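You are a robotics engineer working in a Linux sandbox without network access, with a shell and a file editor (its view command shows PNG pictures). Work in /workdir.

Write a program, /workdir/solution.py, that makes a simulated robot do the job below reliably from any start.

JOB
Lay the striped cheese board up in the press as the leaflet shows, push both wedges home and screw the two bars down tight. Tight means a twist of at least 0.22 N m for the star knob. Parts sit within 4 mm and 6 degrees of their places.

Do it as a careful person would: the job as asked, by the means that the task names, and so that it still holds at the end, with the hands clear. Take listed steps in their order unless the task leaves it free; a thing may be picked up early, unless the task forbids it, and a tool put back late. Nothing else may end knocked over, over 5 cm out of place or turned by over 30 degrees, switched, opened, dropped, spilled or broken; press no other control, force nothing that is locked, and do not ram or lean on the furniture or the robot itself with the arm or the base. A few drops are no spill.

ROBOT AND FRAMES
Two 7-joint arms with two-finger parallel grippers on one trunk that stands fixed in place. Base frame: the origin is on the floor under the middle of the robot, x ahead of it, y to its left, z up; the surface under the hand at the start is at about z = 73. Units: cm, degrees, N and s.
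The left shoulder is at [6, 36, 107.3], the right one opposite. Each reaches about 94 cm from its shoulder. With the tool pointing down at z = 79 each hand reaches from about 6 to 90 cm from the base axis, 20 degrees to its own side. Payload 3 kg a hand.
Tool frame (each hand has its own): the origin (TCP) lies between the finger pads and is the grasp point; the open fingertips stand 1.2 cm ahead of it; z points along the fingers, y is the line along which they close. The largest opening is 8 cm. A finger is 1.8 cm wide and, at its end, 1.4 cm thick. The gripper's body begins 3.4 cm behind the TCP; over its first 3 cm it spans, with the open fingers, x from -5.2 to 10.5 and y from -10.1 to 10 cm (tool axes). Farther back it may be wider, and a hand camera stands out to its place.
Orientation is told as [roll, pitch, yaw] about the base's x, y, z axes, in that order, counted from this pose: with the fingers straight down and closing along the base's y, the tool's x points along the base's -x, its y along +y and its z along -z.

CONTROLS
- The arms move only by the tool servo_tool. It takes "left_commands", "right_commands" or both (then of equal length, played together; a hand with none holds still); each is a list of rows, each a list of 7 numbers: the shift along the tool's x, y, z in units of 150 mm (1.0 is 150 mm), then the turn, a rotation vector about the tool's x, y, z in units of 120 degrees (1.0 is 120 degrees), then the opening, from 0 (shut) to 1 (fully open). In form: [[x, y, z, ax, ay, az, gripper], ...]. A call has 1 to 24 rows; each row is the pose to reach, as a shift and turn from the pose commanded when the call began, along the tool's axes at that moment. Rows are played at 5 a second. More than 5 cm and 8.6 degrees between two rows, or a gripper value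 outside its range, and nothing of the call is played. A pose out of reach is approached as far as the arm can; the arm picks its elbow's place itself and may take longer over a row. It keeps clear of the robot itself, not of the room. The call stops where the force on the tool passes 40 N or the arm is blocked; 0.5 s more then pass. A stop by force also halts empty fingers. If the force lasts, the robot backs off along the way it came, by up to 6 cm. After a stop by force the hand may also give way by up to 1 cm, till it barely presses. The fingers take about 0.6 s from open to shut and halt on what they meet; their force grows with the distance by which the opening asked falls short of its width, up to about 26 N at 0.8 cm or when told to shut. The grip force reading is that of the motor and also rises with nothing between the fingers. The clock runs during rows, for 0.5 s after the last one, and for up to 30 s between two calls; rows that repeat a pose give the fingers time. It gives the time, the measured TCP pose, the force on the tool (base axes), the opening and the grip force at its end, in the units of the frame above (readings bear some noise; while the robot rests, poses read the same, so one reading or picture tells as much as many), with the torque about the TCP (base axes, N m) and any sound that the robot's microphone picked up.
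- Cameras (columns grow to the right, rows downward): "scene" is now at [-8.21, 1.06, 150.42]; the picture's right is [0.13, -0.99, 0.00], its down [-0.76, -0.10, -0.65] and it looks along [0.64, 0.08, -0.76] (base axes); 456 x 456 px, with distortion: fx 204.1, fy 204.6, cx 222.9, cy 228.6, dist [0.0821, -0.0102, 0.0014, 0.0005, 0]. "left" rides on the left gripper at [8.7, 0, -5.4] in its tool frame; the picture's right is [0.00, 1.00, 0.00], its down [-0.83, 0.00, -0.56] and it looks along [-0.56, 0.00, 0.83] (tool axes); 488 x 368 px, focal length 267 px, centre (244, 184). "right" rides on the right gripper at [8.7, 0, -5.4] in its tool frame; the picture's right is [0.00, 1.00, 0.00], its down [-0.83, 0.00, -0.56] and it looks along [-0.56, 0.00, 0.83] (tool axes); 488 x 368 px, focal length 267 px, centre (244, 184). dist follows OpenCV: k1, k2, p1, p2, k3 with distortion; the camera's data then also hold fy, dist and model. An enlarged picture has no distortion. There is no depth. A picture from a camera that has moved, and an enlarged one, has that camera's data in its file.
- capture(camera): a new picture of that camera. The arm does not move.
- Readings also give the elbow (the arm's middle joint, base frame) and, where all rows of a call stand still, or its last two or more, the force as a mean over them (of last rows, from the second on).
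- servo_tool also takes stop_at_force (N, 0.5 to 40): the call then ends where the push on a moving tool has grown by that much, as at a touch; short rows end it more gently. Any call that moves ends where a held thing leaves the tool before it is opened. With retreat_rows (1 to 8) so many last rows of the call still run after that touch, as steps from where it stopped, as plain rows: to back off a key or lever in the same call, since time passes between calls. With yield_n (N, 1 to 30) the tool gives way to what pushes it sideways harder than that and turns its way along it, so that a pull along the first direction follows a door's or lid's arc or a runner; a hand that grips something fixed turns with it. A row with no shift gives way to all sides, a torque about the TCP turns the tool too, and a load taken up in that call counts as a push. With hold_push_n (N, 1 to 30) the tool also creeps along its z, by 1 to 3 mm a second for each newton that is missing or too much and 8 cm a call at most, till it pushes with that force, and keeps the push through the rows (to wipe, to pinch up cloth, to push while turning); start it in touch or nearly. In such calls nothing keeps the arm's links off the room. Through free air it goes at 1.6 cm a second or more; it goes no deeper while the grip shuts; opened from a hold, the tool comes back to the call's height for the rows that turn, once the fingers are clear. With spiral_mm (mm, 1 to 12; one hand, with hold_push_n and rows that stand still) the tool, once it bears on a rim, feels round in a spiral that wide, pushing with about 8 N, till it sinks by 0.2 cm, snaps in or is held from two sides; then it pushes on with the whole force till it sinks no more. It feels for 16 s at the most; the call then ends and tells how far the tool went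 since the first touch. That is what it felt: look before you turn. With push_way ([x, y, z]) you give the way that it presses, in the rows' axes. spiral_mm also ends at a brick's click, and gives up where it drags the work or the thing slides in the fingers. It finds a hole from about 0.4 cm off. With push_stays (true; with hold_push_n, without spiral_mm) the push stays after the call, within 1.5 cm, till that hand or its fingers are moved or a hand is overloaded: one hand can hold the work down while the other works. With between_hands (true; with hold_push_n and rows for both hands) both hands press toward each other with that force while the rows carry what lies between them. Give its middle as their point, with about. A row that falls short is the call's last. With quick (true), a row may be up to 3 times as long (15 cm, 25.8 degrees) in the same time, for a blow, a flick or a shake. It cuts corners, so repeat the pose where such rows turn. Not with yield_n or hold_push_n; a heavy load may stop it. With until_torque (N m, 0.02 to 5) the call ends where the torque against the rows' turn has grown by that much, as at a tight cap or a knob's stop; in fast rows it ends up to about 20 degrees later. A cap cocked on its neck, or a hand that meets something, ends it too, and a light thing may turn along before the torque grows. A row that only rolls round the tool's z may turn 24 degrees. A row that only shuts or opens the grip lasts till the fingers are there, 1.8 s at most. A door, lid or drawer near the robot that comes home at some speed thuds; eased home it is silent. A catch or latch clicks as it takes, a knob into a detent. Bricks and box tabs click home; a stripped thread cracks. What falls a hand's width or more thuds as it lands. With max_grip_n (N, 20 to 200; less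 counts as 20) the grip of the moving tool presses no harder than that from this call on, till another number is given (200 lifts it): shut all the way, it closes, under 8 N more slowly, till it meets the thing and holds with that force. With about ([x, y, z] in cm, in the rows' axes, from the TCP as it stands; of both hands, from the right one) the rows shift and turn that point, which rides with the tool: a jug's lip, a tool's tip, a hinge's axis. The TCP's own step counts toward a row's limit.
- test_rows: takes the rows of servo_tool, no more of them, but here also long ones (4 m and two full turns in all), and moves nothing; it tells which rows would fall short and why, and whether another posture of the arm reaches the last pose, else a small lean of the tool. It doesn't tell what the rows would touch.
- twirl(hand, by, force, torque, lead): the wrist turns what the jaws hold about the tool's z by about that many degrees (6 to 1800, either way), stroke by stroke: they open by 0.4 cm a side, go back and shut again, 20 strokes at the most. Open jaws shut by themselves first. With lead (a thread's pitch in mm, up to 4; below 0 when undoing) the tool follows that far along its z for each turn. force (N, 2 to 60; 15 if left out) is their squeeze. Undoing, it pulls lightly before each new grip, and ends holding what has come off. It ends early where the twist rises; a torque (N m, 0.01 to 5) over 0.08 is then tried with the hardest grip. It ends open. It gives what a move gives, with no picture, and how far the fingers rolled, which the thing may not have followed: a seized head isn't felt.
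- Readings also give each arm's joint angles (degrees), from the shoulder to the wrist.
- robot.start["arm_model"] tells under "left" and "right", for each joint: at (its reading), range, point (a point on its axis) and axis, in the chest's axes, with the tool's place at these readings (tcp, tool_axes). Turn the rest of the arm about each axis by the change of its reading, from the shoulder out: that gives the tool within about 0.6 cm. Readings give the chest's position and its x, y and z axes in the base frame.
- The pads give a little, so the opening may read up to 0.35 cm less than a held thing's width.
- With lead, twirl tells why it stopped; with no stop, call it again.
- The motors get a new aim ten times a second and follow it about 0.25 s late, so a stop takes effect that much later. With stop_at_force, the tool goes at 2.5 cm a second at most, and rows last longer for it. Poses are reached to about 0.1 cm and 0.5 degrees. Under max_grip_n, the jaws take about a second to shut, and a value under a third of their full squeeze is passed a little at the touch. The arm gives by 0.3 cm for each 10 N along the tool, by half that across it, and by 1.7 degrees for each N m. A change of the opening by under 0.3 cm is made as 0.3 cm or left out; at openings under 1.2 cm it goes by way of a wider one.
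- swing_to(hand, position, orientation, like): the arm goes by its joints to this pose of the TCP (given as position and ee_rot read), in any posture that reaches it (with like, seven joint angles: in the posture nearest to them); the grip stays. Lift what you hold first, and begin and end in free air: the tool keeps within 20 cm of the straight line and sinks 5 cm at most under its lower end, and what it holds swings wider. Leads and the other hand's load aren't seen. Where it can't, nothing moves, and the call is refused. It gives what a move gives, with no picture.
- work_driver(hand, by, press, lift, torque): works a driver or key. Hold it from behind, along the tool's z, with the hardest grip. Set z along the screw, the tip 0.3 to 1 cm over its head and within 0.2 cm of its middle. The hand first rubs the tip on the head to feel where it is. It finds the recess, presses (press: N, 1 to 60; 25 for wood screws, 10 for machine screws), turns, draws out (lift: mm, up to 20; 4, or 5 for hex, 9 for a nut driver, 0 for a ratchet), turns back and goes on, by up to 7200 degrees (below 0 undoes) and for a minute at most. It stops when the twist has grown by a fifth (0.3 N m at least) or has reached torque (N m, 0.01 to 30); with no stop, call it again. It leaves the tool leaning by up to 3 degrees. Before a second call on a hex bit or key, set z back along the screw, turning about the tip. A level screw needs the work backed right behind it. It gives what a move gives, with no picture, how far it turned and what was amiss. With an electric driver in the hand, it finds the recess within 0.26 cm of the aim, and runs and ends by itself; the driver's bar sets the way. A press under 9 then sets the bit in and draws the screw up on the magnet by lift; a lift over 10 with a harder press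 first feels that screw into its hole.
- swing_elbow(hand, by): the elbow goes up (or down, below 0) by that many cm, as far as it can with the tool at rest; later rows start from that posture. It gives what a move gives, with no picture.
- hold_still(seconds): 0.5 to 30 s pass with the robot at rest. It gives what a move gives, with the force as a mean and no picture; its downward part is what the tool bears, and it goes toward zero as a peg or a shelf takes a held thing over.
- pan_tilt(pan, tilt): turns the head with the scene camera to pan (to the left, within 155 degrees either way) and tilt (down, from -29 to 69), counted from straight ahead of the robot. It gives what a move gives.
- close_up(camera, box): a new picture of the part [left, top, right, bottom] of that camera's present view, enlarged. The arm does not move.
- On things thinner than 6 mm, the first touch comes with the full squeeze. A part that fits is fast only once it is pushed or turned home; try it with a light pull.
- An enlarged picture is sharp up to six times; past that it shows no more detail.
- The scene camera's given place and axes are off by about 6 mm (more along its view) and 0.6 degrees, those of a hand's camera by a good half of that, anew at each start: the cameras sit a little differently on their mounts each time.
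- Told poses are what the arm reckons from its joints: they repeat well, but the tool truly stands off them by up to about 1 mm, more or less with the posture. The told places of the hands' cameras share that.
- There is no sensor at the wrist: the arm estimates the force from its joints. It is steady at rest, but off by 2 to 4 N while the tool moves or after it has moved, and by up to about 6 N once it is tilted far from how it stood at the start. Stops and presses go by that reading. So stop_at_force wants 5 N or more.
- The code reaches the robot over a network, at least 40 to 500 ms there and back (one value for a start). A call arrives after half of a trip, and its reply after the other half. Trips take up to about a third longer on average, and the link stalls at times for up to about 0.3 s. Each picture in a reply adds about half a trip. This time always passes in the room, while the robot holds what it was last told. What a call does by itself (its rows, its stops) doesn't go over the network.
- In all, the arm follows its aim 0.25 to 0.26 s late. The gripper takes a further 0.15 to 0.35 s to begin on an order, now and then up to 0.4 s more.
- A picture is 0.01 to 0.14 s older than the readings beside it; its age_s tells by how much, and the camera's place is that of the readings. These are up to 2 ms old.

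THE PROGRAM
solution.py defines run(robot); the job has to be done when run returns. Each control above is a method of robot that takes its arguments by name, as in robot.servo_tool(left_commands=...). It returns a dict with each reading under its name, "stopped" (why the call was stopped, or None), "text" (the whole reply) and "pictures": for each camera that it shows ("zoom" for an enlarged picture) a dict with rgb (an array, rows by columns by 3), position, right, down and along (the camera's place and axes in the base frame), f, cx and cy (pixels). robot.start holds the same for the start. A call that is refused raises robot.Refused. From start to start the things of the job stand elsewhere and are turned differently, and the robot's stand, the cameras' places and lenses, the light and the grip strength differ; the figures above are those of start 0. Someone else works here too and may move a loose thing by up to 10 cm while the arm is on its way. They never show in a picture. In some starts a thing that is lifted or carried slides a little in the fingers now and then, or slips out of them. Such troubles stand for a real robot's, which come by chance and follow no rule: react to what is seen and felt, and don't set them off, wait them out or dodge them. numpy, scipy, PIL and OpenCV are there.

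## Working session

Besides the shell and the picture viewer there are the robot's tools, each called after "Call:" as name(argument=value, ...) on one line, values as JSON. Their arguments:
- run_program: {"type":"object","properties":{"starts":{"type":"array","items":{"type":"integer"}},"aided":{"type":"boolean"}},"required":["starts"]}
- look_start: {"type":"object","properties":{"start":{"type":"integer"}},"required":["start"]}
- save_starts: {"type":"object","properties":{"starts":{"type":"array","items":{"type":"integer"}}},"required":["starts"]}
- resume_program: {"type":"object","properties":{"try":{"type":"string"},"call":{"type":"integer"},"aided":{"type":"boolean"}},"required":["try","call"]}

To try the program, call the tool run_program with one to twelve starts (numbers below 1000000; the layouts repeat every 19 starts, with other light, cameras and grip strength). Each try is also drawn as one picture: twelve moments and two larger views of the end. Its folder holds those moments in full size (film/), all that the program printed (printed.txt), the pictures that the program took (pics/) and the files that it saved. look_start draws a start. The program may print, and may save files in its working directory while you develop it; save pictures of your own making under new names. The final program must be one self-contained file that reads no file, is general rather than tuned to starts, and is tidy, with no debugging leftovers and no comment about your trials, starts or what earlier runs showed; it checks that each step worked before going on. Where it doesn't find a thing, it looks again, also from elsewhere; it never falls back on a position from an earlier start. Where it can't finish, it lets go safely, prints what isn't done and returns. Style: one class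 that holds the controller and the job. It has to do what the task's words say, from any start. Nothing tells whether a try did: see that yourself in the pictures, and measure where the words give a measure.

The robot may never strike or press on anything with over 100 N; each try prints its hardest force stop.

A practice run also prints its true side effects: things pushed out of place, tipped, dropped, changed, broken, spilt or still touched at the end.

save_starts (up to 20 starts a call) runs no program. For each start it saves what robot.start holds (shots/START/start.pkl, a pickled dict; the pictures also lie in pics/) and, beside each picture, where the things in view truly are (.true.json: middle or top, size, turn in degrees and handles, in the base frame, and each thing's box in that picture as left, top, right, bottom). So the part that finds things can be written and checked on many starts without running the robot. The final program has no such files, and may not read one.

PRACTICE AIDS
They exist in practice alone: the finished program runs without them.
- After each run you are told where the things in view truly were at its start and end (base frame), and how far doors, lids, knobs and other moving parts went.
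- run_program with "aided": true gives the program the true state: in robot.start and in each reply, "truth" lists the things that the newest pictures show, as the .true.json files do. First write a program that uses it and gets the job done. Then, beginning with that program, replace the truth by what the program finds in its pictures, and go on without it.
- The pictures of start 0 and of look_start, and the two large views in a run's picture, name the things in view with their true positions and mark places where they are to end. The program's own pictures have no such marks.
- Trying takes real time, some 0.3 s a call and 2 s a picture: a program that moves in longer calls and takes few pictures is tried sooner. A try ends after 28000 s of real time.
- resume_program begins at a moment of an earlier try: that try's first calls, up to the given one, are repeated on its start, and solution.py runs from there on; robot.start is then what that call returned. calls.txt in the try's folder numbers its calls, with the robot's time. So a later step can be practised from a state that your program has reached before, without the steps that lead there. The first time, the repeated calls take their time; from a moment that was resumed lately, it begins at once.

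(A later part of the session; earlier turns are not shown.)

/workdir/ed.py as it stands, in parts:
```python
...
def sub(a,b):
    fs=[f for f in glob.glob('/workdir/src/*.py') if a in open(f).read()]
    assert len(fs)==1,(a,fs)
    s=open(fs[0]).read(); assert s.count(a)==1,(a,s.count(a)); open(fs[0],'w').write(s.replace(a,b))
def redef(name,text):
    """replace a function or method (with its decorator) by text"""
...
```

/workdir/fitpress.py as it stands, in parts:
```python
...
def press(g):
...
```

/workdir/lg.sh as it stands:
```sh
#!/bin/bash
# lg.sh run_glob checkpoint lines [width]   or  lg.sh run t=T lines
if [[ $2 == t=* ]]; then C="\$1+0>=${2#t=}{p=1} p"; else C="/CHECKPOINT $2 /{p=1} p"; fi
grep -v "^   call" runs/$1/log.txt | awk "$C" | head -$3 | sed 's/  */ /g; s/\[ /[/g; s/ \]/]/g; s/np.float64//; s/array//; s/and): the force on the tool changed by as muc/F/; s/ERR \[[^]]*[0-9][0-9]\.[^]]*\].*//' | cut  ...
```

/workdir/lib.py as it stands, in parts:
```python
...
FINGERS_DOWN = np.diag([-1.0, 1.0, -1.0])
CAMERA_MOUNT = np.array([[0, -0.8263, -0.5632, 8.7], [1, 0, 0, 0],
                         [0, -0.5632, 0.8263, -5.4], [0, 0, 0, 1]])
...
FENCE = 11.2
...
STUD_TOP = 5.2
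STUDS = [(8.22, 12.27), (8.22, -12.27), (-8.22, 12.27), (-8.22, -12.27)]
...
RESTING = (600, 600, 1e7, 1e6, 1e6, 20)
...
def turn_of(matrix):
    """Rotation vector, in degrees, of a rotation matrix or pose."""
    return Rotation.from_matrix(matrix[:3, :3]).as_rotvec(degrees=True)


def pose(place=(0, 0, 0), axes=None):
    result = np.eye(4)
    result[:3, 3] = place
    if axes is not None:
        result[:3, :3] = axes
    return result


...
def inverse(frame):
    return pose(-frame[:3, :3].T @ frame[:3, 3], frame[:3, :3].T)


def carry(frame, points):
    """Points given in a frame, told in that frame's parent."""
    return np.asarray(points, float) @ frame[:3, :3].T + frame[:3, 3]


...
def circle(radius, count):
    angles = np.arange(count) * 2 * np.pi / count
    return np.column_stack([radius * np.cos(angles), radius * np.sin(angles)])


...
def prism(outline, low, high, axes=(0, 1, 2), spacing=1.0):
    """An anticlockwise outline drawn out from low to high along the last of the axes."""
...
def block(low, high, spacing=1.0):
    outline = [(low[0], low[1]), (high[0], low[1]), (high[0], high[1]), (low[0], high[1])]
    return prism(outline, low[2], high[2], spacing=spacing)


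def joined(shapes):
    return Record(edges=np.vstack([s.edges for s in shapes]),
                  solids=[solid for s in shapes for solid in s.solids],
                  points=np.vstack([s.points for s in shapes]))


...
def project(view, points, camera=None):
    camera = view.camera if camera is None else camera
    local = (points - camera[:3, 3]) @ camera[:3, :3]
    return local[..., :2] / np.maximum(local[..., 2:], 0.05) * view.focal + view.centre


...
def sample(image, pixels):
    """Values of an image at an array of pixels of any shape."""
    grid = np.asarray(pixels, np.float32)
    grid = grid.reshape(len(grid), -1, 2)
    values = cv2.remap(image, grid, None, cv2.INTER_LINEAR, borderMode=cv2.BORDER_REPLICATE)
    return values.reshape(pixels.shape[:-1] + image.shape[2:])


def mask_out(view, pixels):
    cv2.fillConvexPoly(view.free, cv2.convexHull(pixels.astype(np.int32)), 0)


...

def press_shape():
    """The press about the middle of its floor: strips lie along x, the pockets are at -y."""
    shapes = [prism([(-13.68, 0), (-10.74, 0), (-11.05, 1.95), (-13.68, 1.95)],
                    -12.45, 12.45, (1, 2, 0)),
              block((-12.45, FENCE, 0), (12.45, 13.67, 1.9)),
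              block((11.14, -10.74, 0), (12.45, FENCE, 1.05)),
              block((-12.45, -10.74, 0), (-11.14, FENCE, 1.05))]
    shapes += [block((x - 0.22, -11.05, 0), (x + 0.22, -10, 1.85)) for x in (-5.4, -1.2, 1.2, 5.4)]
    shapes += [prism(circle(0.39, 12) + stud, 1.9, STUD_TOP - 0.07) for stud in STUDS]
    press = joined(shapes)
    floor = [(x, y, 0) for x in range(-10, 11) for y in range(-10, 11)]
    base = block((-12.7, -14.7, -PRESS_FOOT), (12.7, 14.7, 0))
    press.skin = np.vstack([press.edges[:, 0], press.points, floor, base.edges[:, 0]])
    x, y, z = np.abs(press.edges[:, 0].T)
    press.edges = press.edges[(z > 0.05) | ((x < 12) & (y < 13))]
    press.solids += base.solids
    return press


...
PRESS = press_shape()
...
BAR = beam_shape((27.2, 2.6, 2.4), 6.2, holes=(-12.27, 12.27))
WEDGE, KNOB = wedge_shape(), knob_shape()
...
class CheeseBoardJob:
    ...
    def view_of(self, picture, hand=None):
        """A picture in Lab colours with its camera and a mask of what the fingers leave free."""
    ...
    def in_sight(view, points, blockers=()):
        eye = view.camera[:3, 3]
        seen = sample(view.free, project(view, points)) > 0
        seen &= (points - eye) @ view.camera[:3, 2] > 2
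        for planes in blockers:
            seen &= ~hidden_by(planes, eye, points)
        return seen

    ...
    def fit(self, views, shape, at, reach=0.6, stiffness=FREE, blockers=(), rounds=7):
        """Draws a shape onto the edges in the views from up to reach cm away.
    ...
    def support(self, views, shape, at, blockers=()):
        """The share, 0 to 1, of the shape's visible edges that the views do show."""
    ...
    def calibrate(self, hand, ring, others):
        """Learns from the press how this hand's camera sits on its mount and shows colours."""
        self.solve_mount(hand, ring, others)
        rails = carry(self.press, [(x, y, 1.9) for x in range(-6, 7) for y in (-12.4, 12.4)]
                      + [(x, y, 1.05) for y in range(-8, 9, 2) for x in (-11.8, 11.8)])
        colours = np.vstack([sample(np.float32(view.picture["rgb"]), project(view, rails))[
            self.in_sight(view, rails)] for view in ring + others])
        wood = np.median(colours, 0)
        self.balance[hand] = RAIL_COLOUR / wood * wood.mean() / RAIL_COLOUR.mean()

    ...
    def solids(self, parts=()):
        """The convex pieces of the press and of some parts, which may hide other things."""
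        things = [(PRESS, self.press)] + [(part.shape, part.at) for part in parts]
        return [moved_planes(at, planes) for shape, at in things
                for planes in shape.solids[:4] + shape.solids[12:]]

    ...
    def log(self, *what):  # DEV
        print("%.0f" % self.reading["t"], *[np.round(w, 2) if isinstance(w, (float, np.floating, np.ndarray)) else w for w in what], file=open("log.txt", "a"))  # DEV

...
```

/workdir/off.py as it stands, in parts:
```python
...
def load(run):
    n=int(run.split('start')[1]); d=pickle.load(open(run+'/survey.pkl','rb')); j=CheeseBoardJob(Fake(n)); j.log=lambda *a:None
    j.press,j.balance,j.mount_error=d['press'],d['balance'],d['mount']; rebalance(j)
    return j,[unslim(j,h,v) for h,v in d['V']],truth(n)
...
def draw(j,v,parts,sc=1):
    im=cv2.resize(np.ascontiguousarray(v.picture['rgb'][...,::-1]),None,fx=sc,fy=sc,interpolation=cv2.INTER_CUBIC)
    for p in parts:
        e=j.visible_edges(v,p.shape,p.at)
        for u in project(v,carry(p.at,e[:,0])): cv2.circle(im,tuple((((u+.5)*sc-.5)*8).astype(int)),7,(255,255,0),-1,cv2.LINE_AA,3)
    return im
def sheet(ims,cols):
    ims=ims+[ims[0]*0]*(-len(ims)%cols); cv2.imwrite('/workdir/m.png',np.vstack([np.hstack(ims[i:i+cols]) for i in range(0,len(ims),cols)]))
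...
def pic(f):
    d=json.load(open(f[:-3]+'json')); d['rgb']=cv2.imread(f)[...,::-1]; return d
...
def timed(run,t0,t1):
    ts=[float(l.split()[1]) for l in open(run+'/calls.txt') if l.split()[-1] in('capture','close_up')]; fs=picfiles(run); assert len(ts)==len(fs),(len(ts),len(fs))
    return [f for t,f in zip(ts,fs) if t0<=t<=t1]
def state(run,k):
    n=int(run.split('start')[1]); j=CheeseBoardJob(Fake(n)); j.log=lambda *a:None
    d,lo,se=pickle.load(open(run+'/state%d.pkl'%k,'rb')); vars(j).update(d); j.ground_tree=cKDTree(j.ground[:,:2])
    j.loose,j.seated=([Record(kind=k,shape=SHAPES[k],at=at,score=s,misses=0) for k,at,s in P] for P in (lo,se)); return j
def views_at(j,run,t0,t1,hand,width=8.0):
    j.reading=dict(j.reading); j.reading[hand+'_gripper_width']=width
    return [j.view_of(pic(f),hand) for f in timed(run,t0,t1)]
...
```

```bash
cd /workdir; ./lg.sh 023_start6 14 60 170
```

```text
1027 CHECKPOINT 14 call 684
1027 STEP bar [-8.22 0. 3.4]
1027 joints [-9. -31. -13.] [36. 33. 5.]
1038 inspected bar [46.65 16.62 75.23] [-0.33 -0.94 -0.05] [-0.17 0.01 0.98] 0.59 ERR [-0.05 0.02 0.13] yaw 71.0 tilt 9
1043 last look left [-0.06 -0. 0.] 0.73 cost 0.59 rot [0.3, 2.7, -109.0] grip [-6.2 0. 0.72]
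1049 closed 2.57 2.6 [-0.01 0.01 -0.03]
1050 load 2.57 [0.3 0.19 0.25 0.17] [0.01 -0.03 0.] [-0. -0.67 -0.21] ERR [-0.07 -0.01 -0.22] yaw 72.0 tilt 1
1050 joints [7. 17. 8.] [3. -33. -24.]
1053 load 2.57 [0.5 0.66 0.56 0.16] [-0.04 -0.03 -0.18] [-0. -1.86 -0.18] ERR [-0.08 0. -0.08] yaw 90.0 tilt 3
1055 load 2.57 [0.72 0.72 0.58 0.5] [-0.01 0.01 -0.] [0. -0.14 0.03] ERR [-0.08 -0.01 -0.08] yaw 90.0 tilt 2
1055 aim left [0.3 0.03 -0.] 0.15 0.48 False
1062 down 3.04 [0.05 -0.05] [-1.4 1.3 -0.4] nd): the force on the tool changed by as much
1062 load 2.57 [0.73 0.73 0.52 0.48] [0.01 -0. -0.] [0. 0.25 -0.02] ERR [-0.07 -0.01 0.04] yaw 90.0 tilt 1
1063 joints [16. 27. 13.] [3. -33. -24.]
1064 load 2.57 [0.72 0.66 0.4 0.56] [0.03 0.01 -0.] [0. -0.09 0.07] ERR [-0.06 -0.07 0.] yaw 90.0 tilt 1
1066 load 2.57 [0.73 0.69 0.5 0.63] [-0.04 -0. -0.01] [0. 0.07 -0.04] ERR [-0.08 -0.02 -0.02] yaw 90.0 tilt 1
1066 aim left [-0.02 -0.01 0.] 0.08 0.48 True
1073 down 3.06 [-0.05 -0.03] [0.1 0.5 -0.1] nd): the force on the tool changed by as much
1073 load 2.57 [0.73 0.73 0.54 0.53] [0.04 0.01 0.] [0. 0.11 0.04] ERR [-0.04 -0.07 0.05] yaw 90.0 tilt 0
1074 joints [16. 26. 14.] [3. -33. -24.]
1076 load 2.57 [0.74 0.68 0.49 0.52] [-0.02 0. -0.] [0. 0.1 0.] ERR [-0.07 -0.03 -0.] yaw 90.0 tilt 1
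1078 load 2.57 [0.74 0.68 0.44 0.54] [0.03 -0.01 0.] [0. -0.04 -0.07] ERR [-0.05 -0.01 0.08] yaw 90.0 tilt 0
1078 aim left [0.01 0.01 -0.] 0.05 0.47 True
1084 down 3.09 [-0.05 -0.02] [-0.9 0.4 1.7] nd): the force on the tool changed by as much
1084 load 2.57 [0.71 0.52 0.71 0.5] [-0.01 0.01 0.] [0. 0.12 0.04] ERR [-0.06 0.01 0.09] yaw 90.0 tilt 1
1086 joints [15. 27. 14.] [3. -33. -24.]
1087 load 2.57 [0.71 0.71 0.52 0.52] [-0.02 -0.01 0.] [0. -0.03 -0.09] ERR [-0.11 -0.04 0.06] yaw 90.0 tilt 0
1089 load 2.57 [0.71 0.71 0.42 0.54] [0.01 0.01 0.] [0. -0.08 0.05] ERR [-0.05 -0.02 0.03] yaw 90.0 tilt 1
1089 aim left [0.02 -0. -0.] 0.06 0.47 True
1096 down 3.14 [0.02 0.03] [-1.4 -0.2 0.1] nd): the force on the tool changed by as much
1096 load 2.57 [0.73 0.73 0.57 0.45] [-0.01 0. 0.01] [0. 0.13 0.03] ERR [-0.11 -0.05 0.06] yaw 90.0 tilt 0
1097 joints [15. 27. 15.] [3. -33. -24.]
1097 put aside [64. 32. 75.48] [0. -0. 1.] ((-59.99999999999999), ([1.83, 1.06, -0.]))
1108 joints [-6. 27. 4.] [3. -33. -24.]
1113 inspected bar [64.11 32.04 75.49] [0.51 -0.86 -0.] [-0. -0.01 1.] 0.79 ERR [0.01 -0.06 0.09] yaw 121.0 tilt 0
1117 last look left [-0.04 0.01 0.] 0.79 cost 0.04 rot [-0.2, 0.0, -59.1] grip [-6.2 0. 0.72]
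1123 closed 2.57 2.6 [0.01 -0.01 -0.02]
1124 load 2.57 [0.71 0.61 0.67 0.41] [-0.02 -0.02 0.01] [-0. 0.22 -0.13] ERR [-0.06 -0.05 0.09] yaw 121.0 tilt 0
1124 joints [-5. 28. 3.] [3. -33. -24.]
1128 load 2.57 [0.7 0.52 0.68 0.47] [0.02 -0.01 0.02] [-0. -0.11 -0.01] ERR [-0.07 -0.04 0.13] yaw 90.0 tilt 0
1130 load 2.57 [0.7 0.58 0.7 0.45] [0. -0.01 0.01] [-0. 0.16 -0.03] ERR [-0.01 -0.08 0.1] yaw 90.0 tilt 0
1130 aim left [0. 0. 0.] 0.06 0.46 True
1136 down 3.14 [0.06 0.02] [-0.1 0.8 0.5] nd): the force on the tool changed by as much
1136 load 2.57 [0.7 0.7 0.6 0.46] [-0.01 -0. 0.01] [-0. 0.09 0.02] ERR [-0.04 -0.06 0.15] yaw 90.0 tilt 0
1137 joints [14. 27. 15.] [2. -33. -24.]
1139 load 2.57 [0.72 0.72 0.62 0.46] [-0.02 0. 0.01] [0. -0.05 0.04] ERR [-0.06 -0.03 0.07] yaw 90.0 tilt 0
1141 load 2.57 [0.72 0.72 0.46 0.47] [0.03 -0. 0.01] [-0. 0.08 0.] ERR [-0.05 -0.04 0.04] yaw 90.0 tilt 0
1141 aim left [0.01 -0. -0.] 0.16 0.44 True
1148 down 3.08 [0.05 0.07] [-0.8 0.1 -1.1] nd): the force on the tool changed by as much
1148 load 2.57 [0.69 0.6 0.69 0.46] [-0.02 -0. 0.01] [-0. 0.19 0.01] ERR [-0.01 -0.03 0.06] yaw 90.0 tilt 0
1149 joints [13. 26. 16.] [2. -33. -24.]
1150 load 2.57 [0.72 0.72 0.48 0.48] [0.01 -0.01 0.01] [-0. 0.03 -0.04] ERR [-0.02 -0.06 0.03] yaw 90.0 tilt 0
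1152 load 2.57 [0.71 0.71 0.57 0.48] [-0. 0. 0.01] [-0. 0.06 0.04] ERR [-0.09 -0.03 0.05] yaw 90.0 tilt 0
1152 aim left [-0. 0.02 -0.] 0.14 0.43 True
1159 down 3.12 [0.02 0.03] [-0.9 0.6 0.6] nd): the force on the tool changed by as much
1159 load 2.57 [0.71 0.71 0.46 0.47] [0.02 -0. 0.01] [-0. 0.09 0.] ERR [-0.03 -0. 0.01] yaw 90.0 tilt 0
1160 joints [13. 26. 16.] [2. -33. -24.]
1162 load 2.57 [0.7 0.7 0.48 0.57] [-0.01 0.01 0.01] [0. -0.1 0.06] ERR [-0.03 -0.05 0.02] yaw 90.0 tilt 0
1164 load 2.57 [0.71 0.53 0.71 0.49] [-0.02 -0.01 -0.] [-0. 0.16 -0.04] ERR [-0.05 -0.02 0.04] yaw 90.0 tilt 1
1164 aim left [-0. 0.01 -0.] 0.16 0.43 True
```

```bash
cd /workdir; cat > t50.py <<'E'
from off import *
run='runs/023_start6'; j=state(run,14); print(j.press[:3,3],turn_of(j.press)); 
for k in (0,5,11,13): print(k,state(run,k).press[:3,3])
V=views_at(j,run,1052,1056,'left',2.57); print(len(V))
P=Record(shape=PRESS,at=j.press); Q=Record(shape=PRESS,at=pose((0.3,0.03,0))@j.press)
sheet([draw(j,v,[p],1.7) for p in (P,Q) for v in V],2)
E
python3 t50.py
```

```text
[66.29  1.22 76.91] [-0.   -0.   -0.05]
0 [66.27  1.23 76.91]
5 [66.28  1.13 76.91]
11 [66.35  1.15 76.91]
13 [66.3   1.22 76.91]
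2
```

View /workdir/m.png

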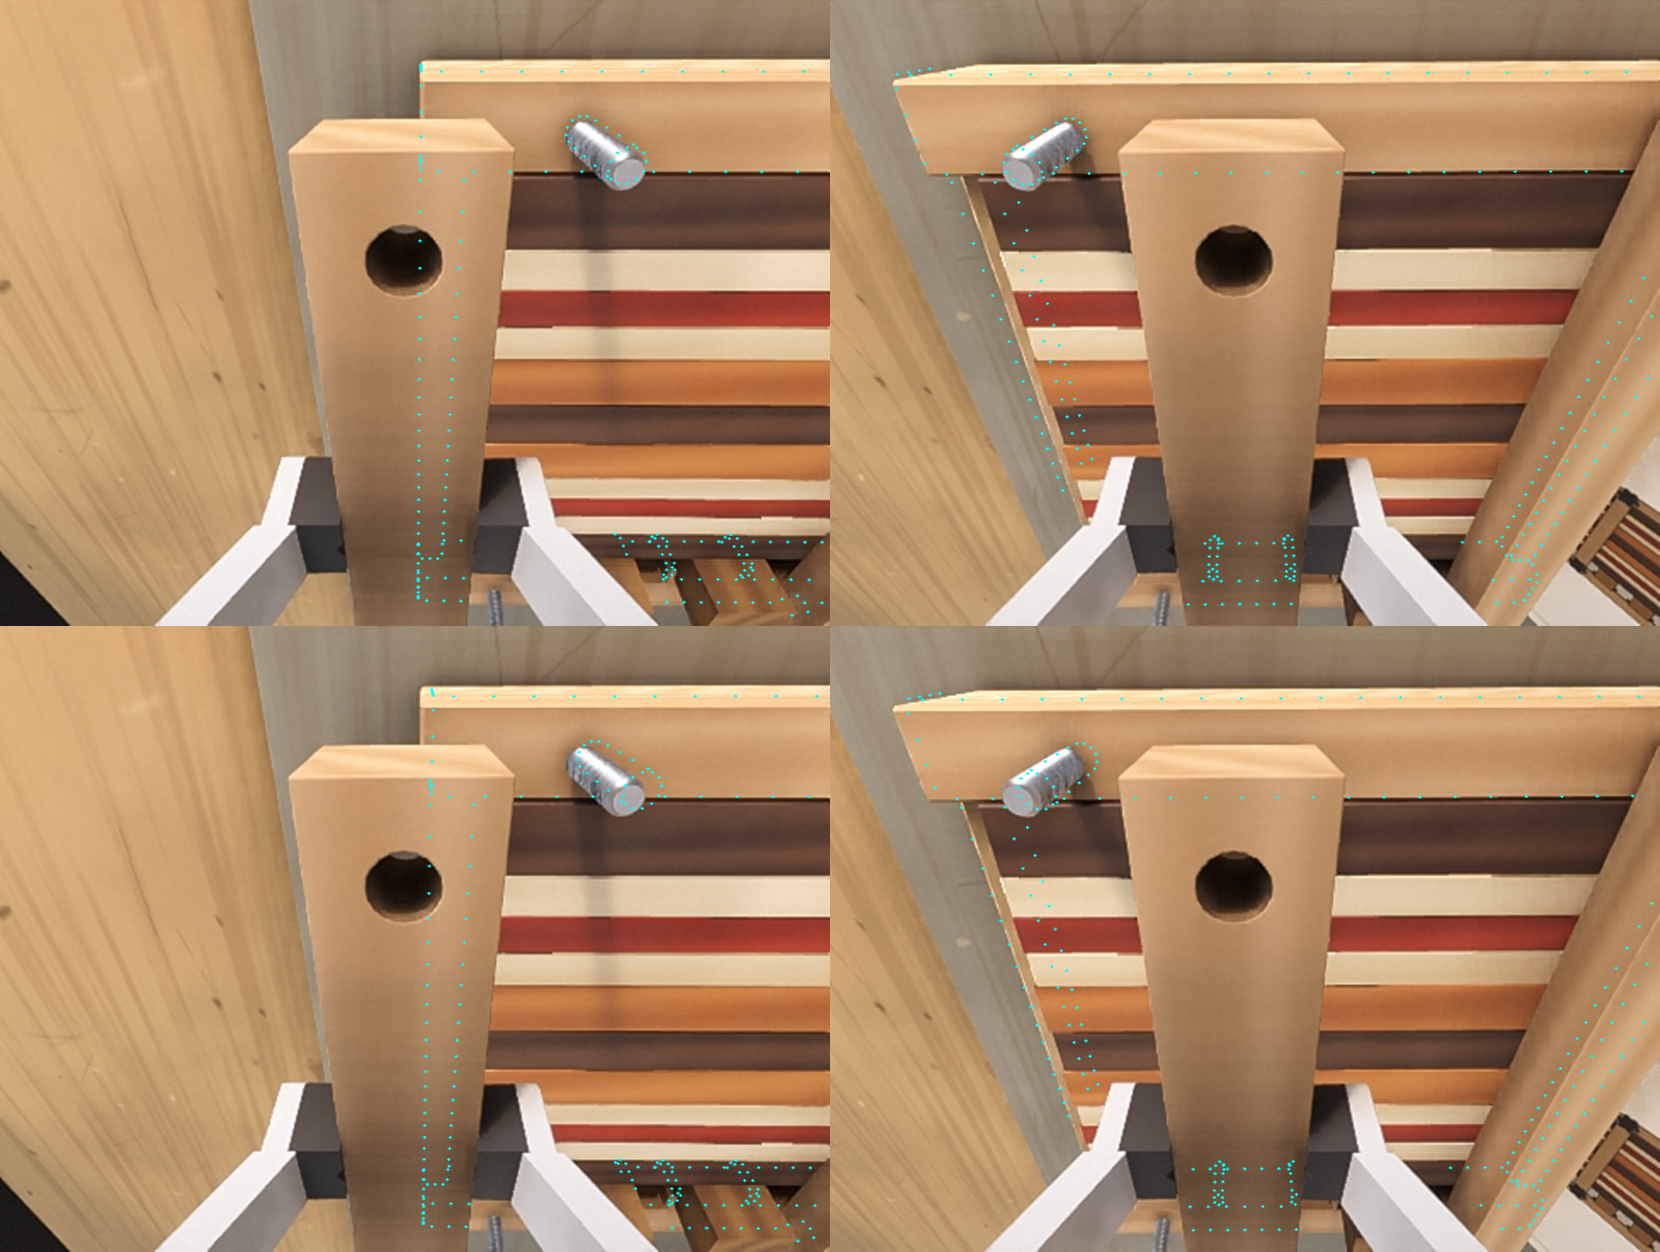

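```bash
cd /workdir; cat > t50.py <<'E'
from off import *
run='runs/023_start6'; j=state(run,1); 
V=views_at(j,run,262,273.5,'left')[-2:]; print(len(V))
j2=state(run,12); W=views_at(j2,run,825,836.5,'right')[-2:]
sheet([draw(j,v,[Record(shape=PRESS,at=j.press)],1.9) for v in V]+[draw(j2,v,[Record(shape=PRESS,at=j2.press)],1.9) for v in W],2)
for v in V+W: print(carry(inverse(j.press),v.camera[:3,3]),v.focal,v.lab.shape)
E
grep "press" runs/023_start6/log.txt | head -14; python3 t50.py
```

```text
273 press right [66.27  1.22 76.91] 0.02 0.68
325 press left [66.3   1.12 76.91] 0.06 0.61
372 press left [66.37  1.12 76.91] -0.02 0.65
424 press right [66.33  1.21 76.91] -0.05 0.66
483 press left [66.28  1.13 76.91] 0.07 0.6
536 press right [66.27  1.21 76.91] 0.04 0.64
583 press right [66.27  1.2  76.91] 0.03 0.64
628 press right [66.26  1.21 76.91] 0.05 0.67
677 press right [66.27  1.21 76.91] 0.05 0.69
732 press left [66.31  1.15 76.91] 0.1 0.64
778 press left [66.35  1.15 76.91] 0.04 0.66
836 press right [66.27  1.22 76.91] 0.09 0.65
985 press right [66.3   1.22 76.91] 0.04 0.63
1027 press right [66.29  1.22 76.91] -0.05 0.59
2
[-16.07  -6.99  22.69] 396.0 (368, 488, 3)
[-16.17   7.06  22.6 ] 394.6 (368, 488, 3)
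[-16.01  -6.64  22.98] 394.6 (368, 488, 3)
[-16.12   7.26  22.89] 393.0 (368, 488, 3)
```

View /workdir/m.png

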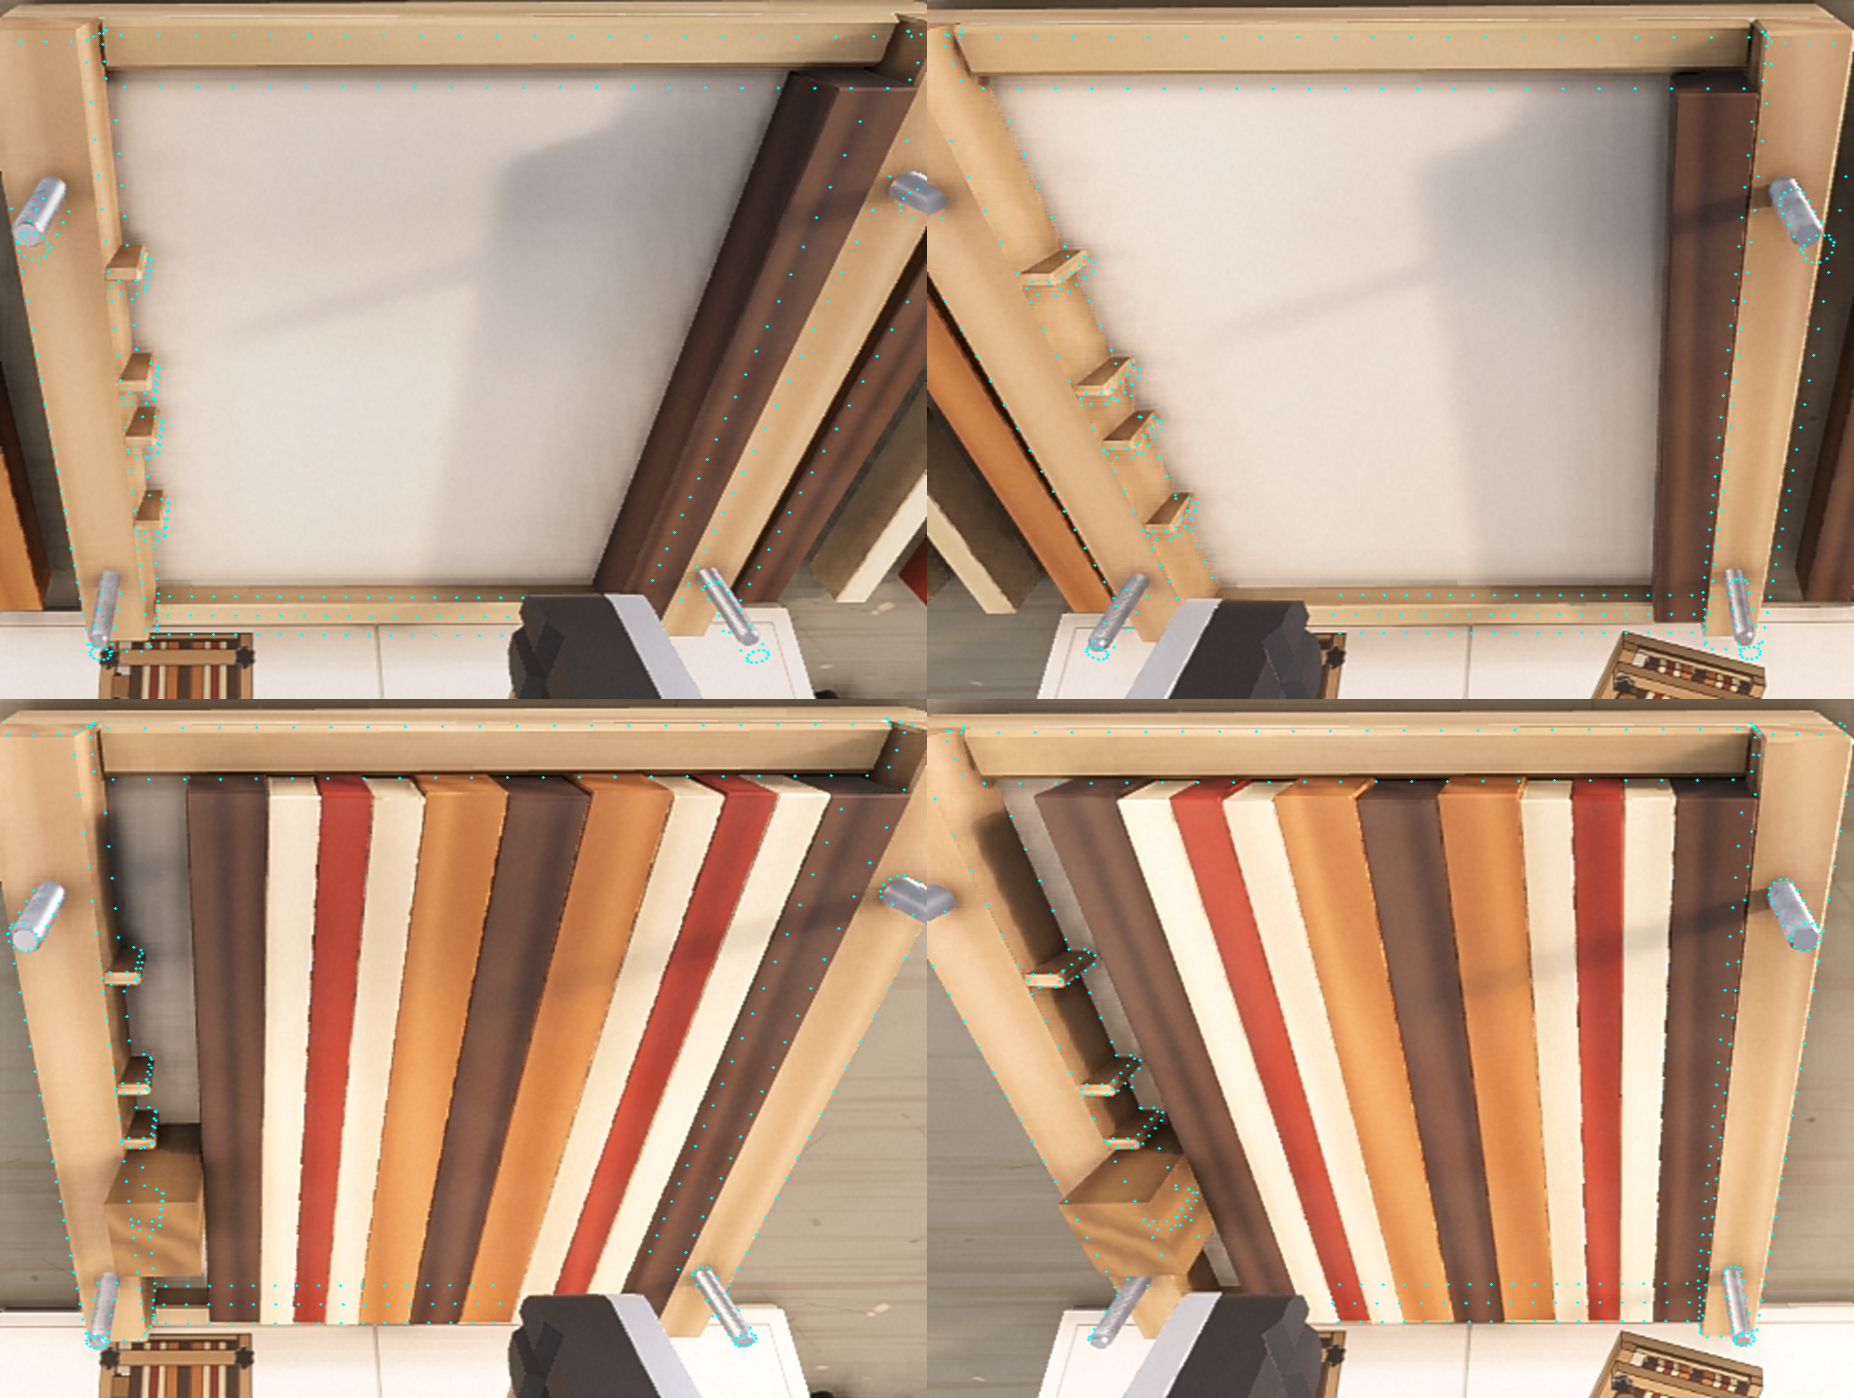

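```bash
cd /workdir; cat > t50.py <<'E'
from off import *
run='runs/023_start6'; j=state(run,0)
fs=timed(run,0,133); ims=[]
base=block((-12.45,-13.67,-2.72),(12.45,13.67,0),.7)
S=joined([PRESS,base]); S.solids=PRESS.solids[:-1]+base.solids
C=[]
for f in fs:
    h='left' if 'left' in f else 'right' if 'right' in f else None
    if not h: continue
    v=j.view_of(pic(f),h); C.append((carry(inverse(j.press),v.camera[:3,3]),v))
for want,pt in (((-30,25,25),(-12.45,13.67,-1)),((-30,-25,25),(-12.45,-13.67,-1)),((-8,-32,25),(0,-13.67,-1)),((-8,32,25),(0,13.67,-1)),((30,0,20),(12.45,0,-1)),((-35,0,25),(-12.45,0,-1))):
    e,v=min((c for c in C if j.in_sight(c[1],carry(j.press,[pt])).all()),key=lambda c:np.linalg.norm(c[0]-want)); print(e)
    im=draw(j,v,[Record(shape=S,at=j.press)],5); u=(project(v,carry(j.press,[pt]))[0]*5).astype(int); u=np.clip(u,(280,210),np.array(im.shape[1::-1])-(280,210))
    ims.append(im[u[1]-210:u[1]+210,u[0]-280:u[0]+280])
sheet(ims,3)
E
python3 t50.py
```

```text
[-32.07  24.77  34.46]
[-31.7  -24.8   34.61]
[ -9.51 -31.87  33.63]
[-9.95 31.91 33.5 ]
[ 9.21  9.39 29.28]
[-27.18   4.    34.39]
```

View /workdir/m.png

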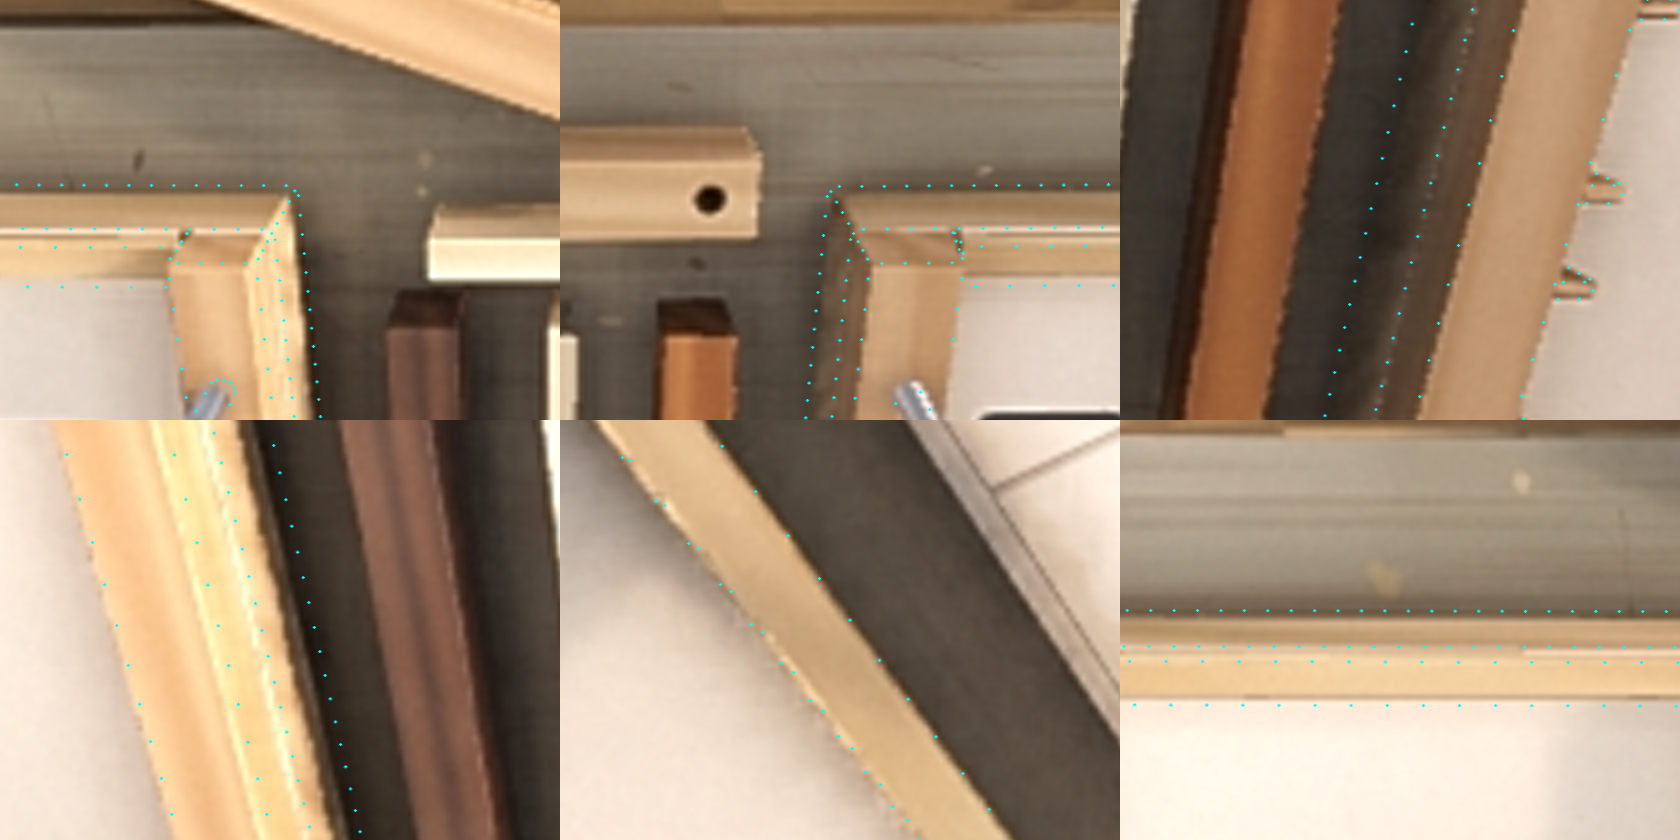

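```bash
cd /workdir; cat > t51.py <<'E'
from off import *
base=block((-12.45,-13.67,-2.1),(12.45,13.67,0),.7)
# name, point, direction axis, condition on eye
L=[('near stop in top',(-11.14,0,.8),1,lambda e:True),('near stop out top',(-12.45,0,.8),1,lambda e:e[0]>-12),('far stop in top',(11.14,0,.8),1,lambda e:True),('far stop out top',(12.45,0,.8),1,lambda e:e[0]<12),
('far stop in foot',(11.14,0,0),1,lambda e:e[0]<9),('near stop in foot',(-11.14,0,0),1,lambda e:e[0]>-9),('near base bottom',(-12.45,0,-2.1),1,lambda e:e[0]<-14),
('fence in top',(0,11.2,1.9),0,lambda e:True),('fence out top',(0,13.67,1.9),0,lambda e:e[1]<13),('fence in foot',(0,11.2,0),0,lambda e:e[1]<9),('fence base bottom',(0,13.67,-2.1),0,lambda e:e[1]>15),
('pocket in top',(0,-11.05,1.95),0,lambda e:True),('pocket out top',(0,-13.68,1.95),0,lambda e:e[1]>-13),('pocket in foot',(0,-10.74,0),0,lambda e:e[1]>-13),('pocket base bottom',(0,-13.67,-2.1),0,lambda e:e[1]<-15)]
g=np.arange(-.9,.901,.03); A={l[0]:0 for l in L}
for s in (6,2,10,12,13,14):
    run='runs/023_start%d'%s; j=state(run,0); t=float([l for l in open(run+'/log.txt') if 'CHECKPOINT 0' in l][0].split()[0])
    for f in timed(run,1,t):
        h='left' if 'left' in f else 'right' if 'right' in f else None
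        if not h: continue
        v=j.view_of(pic(f),h); e=carry(inverse(j.press),v.camera[:3,3])
        G=np.sqrt(sum(np.sum(cv2.Sobel(v.lab,-1,*w,scale=.125)**2,2) for w in ((1,0),(0,1))))*v.free
        for n,p,ax,ok in L:
            if not ok(e): continue
            P=np.zeros((len(g),len(g),20,3))+p; P[...,ax]+=np.linspace(-10,10,20); P[...,1-ax]+=g[None,:,None]; P[...,2]+=g[::-1,None,None]
            A[n]=A[n]+sample(G,project(v,carry(j.press,P))).mean(2)
ims=[]
for n,p,ax,ok in L:
    a=A[n]; i,k=np.unravel_index(a.argmax(),a.shape); print('%-20s %.2f z %.2f'%(n,p[1-ax]+g[k],p[2]+g[::-1][i]))
    im=cv2.resize(cv2.applyColorMap(np.uint8(255*(a/a.max())**2),cv2.COLORMAP_TURBO),None,fx=4,fy=4); cv2.putText(im,n,(3,14),0,.5,(255,255,255)); cv2.circle(im,(122,122),2,(255,255,255),-1); ims.append(im)
sheet(ims,5)
E
python3 t51.py
```

```text
near stop in top     -11.05 z 0.23
near stop out top    -12.45 z 0.38
far stop in top      11.11 z 1.07
far stop out top     12.39 z 1.13
far stop in foot     11.20 z 0.90
near stop in foot    -11.08 z 0.12
near base bottom     -12.30 z -2.55
fence in top         11.17 z 1.90
fence out top        13.61 z 1.93
fence in foot        11.23 z 0.03
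fence base bottom    13.58 z -2.28
pocket in top        -11.02 z 2.01
pocket out top       -13.65 z 2.04
pocket in foot       -10.77 z 0.00
pocket base bottom   -12.95 z -3.00
```

View /workdir/m.png

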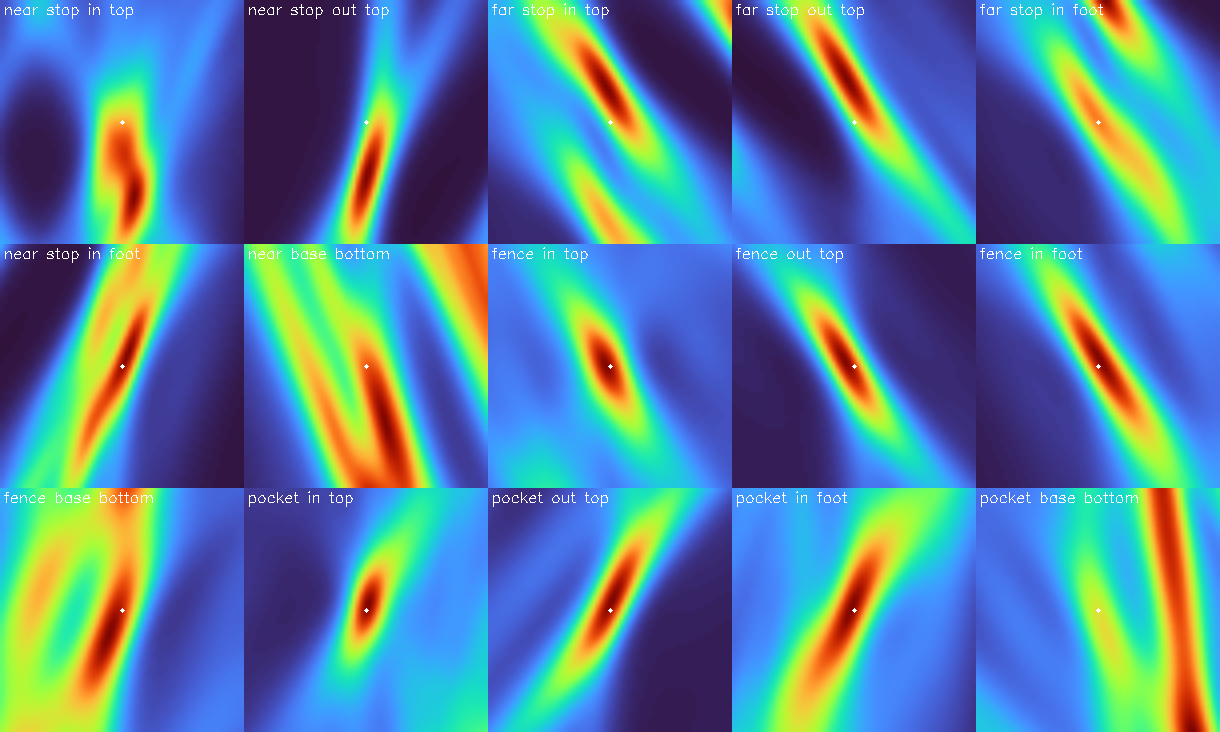

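```bash
cd /workdir; cat ed.py
cat > p.py <<'E'
from ed import *
redef("press_shape",'''def press_shape():
    """The press about the middle of its floor: strips lie along x, the pockets are at -y."""
    shapes = [prism([(-13.66, 0), (-10.76, 0), (-11.03, 2), (-13.66, 2)], -12.45, 12.45, (1, 2, 0)),
              block((-12.45, FENCE, 0), (12.45, 13.64, 1.93)),
              block((11.14, -10.76, 0), (12.45, FENCE, 1.05)),
              block((-12.45, -10.76, 0), (-11.14, FENCE, 0.57))]
    shapes += [block((x - 0.22, -11.05, 0), (x + 0.22, -10, 1.85)) for x in (-5.4, -1.2, 1.2, 5.4)]
    shapes += [prism(circle(0.37, 12) + stud, 2, STUD_TOP - 0.1, spacing=0.4) for stud in STUDS]
    press = joined(shapes + [block((-12.45, -13.64, -2.15), (12.45, 13.64, 0))])
    floor = [(x, y, 0) for x in range(-10, 11) for y in range(-10, 11)]
    press.skin = np.vstack([press.edges[:, 0], press.points, floor])
    x, y, z = np.abs(press.edges[:, 0].T)
    press.edges = press.edges[(z > 0.05) | ((x < 12) & (y < 13))]
    return press
''')
sub("[(x, y, 1.05) for y in range(-8, 9, 2) for x in (-11.8, 11.8)]","[(x, y, 0.8) for y in range(-8, 9, 2) for x in (-11.8, 11.8)]")
E
cp -r src src_023
cat > t52.py <<'E'
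from off import *
import re
def lines(run): return [l for l in open(run+'/log.txt') if l[0].isdigit()]
def nums(s): return np.array([float(x) for x in re.findall(r'-?\d+\.?\d*',s)])
def aims(run):
    L=lines(run); k=0
    for i,l in enumerate(L):
        w=l.split()
        if w[1]=='CHECKPOINT': k=int(w[2])
        if w[1]=='aim' and k>=13: yield k,float(w[0]),w[2],l
def presses(run):
    k=0
    for l in lines(run):
        w=l.split()
        if w[1]=='CHECKPOINT': k=int(w[2])
        if w[1]=='press': yield k,float(w[0]),w[2],l
def optima(j,V,bl):
    R=[]
    for d in [(0,0)]+[tuple(c) for r in (.25,.5) for c in circle(r,8)]:
        at=j.fit(V,PRESS,pose((*d,0))@j.press,0.25,RESTING,bl); at=j.fit(V,PRESS,at,0.1,RESTING,bl); R.append((j.support(V,PRESS,at,bl),at))
    R.sort(key=lambda r:-r[0]); b=R[0]; o=[r for r in R if np.linalg.norm((r[1]-b[1])[:2,3])>.15]
    return '%.2f %s %.2f | '%(b[0],b[1][:2,3],turn_of(b[1])[2])+('%.2f %s'%(o[0][0],(o[0][1]-b[1])[:2,3]) if o else '')
if __name__=='__main__':
  for s in sys.argv[1:]:
    run='runs/023_start'+s; seen=set()
    for k,t,h,l in aims(run):
        if k in seen or k>18: continue
        seen.add(k); j=state(run,k); bar=k<15
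        V=views_at(j,run,t-4,t+.6,h,2.57 if bar else 3.49)[-2 if bar else -1:]
        for v in V:
            tool=v.told@inverse(CAMERA_MOUNT); load=carry(tool@pose((-6.2*bar,0,.7),FINGERS_DOWN),1.06*(BAR if bar else KNOB).skin)
            mask_out(v,project(v,load[carry(inverse(v.camera),load)[:,2]>1]))
        print(s,k,h,optima(j,V,j.solids(j.seated)[5:]))
E
python3 t52.py 6 12 14 > a.txt; python3 p.py; python3 t52.py 6 12 14 > b.txt; paste a.txt b.txt | column -t -s$'\t'
```

```text
import glob
def sub(a,b):
    fs=[f for f in glob.glob('/workdir/src/*.py') if a in open(f).read()]
    assert len(fs)==1,(a,fs)
    s=open(fs[0]).read(); assert s.count(a)==1,(a,s.count(a)); open(fs[0],'w').write(s.replace(a,b))
def redef(name,text):
    """replace a function or method (with its decorator) by text"""
    import re
    for f in glob.glob('/workdir/src/*.py'):
        s=open(f).read(); m=re.search(r'^( *)(@.*\n *)?def %s\('%name,s,re.M)
        if m:
            ind=len(m.group(1)); e=re.compile(r'\n+(?= {0,%d}\S)'%ind).search(s,m.end())
            end=e.start() if e else len(s.rstrip())
            open(f,'w').write(s[:m.start()]+text.strip('\n')+s[end:] if text else s[:m.start()].rstrip('\n')+s[end:]); return
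    assert 0,namebash: column: command not found
```

```bash
cd /workdir; paste a.txt b.txt | sed 's/  */ /g'
```

```text
6 13 right 0.70 [66.31 1.27] -0.01 | 0.45 [ 0.01 -0.32]	6 13 right 0.77 [66.3 1.24] 0.02 | 0.51 [-0.44 -0.01]
6 14 left 0.48 [66.58 1.25] 0.16 | 0.46 [-0.44 -0.22]	6 14 left 0.57 [66.31 1.19] 0.19 | 0.50 [-0.09 -0.13]
12 13 left 0.56 [66.22 6.05] 0.05 | 0.50 [0.01 0.16]	12 13 left 0.55 [66.2 6.11] 0.16 | 0.43 [-0.03 -0.31]
12 14 right 0.58 [66.31 6.27] 0.06 | 0.48 [0.35 0.01]	12 14 right 0.67 [66.33 6.24] -0.02 | 0.45 [0.4 0. ]
12 15 left 0.64 [66.28 5.99] 0.31 | 0.49 [ 0.26 -0.01]	12 15 left 0.55 [66.23 6.18] 0.16 | 0.51 [ 0.06 -0.14]
12 16 right 0.62 [66.26 6.31] -0.02 | 0.43 [0.23 0. ]	12 16 right 0.58 [66.23 6.24] 0.12 | 0.44 [ 0.27 -0.01]
12 17 left 0.62 [66.26 6.21] 0.35 | 0.48 [-0.07 0.61]	12 17 left 0.63 [66.28 6.26] 0.44 | 0.54 [-0.17 -0.02]
12 18 right 0.68 [66.08 6.28] 0.65 | 0.49 [-0.01 0.18]	12 18 right 0.72 [66.09 6.21] 0.65 | 0.52 [-0.01 0.33]
14 13 right 0.79 [66.36 6.29] 0.03 | 0.51 [ 0.01 -0.16]	14 13 right 0.80 [66.34 6.26] 0.09 | 0.56 [-0.18 -0. ]
14 14 left 0.49 [66.35 6.15] 0.07 | 0.39 [0.34 0.02]	14 14 left 0.59 [66.4 6.21] 0.19 | 0.43 [0.37 0.02]
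14 15 left 0.62 [66.31 6.01] 0.15 | 0.53 [-0.02 0.18]	14 15 left 0.57 [66.29 6.22] 0.09 | 0.49 [ 0.02 -0.16]
14 16 right 0.69 [66.33 6.33] 0.09 | 0.51 [0.19 0.01]	14 16 right 0.66 [66.3 6.26] 0.22 | 0.51 [0.2 0.01]
14 17 left 0.65 [66.29 6.08] 0.18 | 0.55 [-0.15 0. ]	14 17 left 0.70 [66.3 6.21] 0.16 | 0.59 [-0.23 0. ]
14 18 right 0.73 [66.25 6.27] -0.02 | 0.62 [ 0.15 -0. ]	14 18 right 0.72 [66.34 6.22] 0.08 | 0.46 [ 0. -0.41]
```

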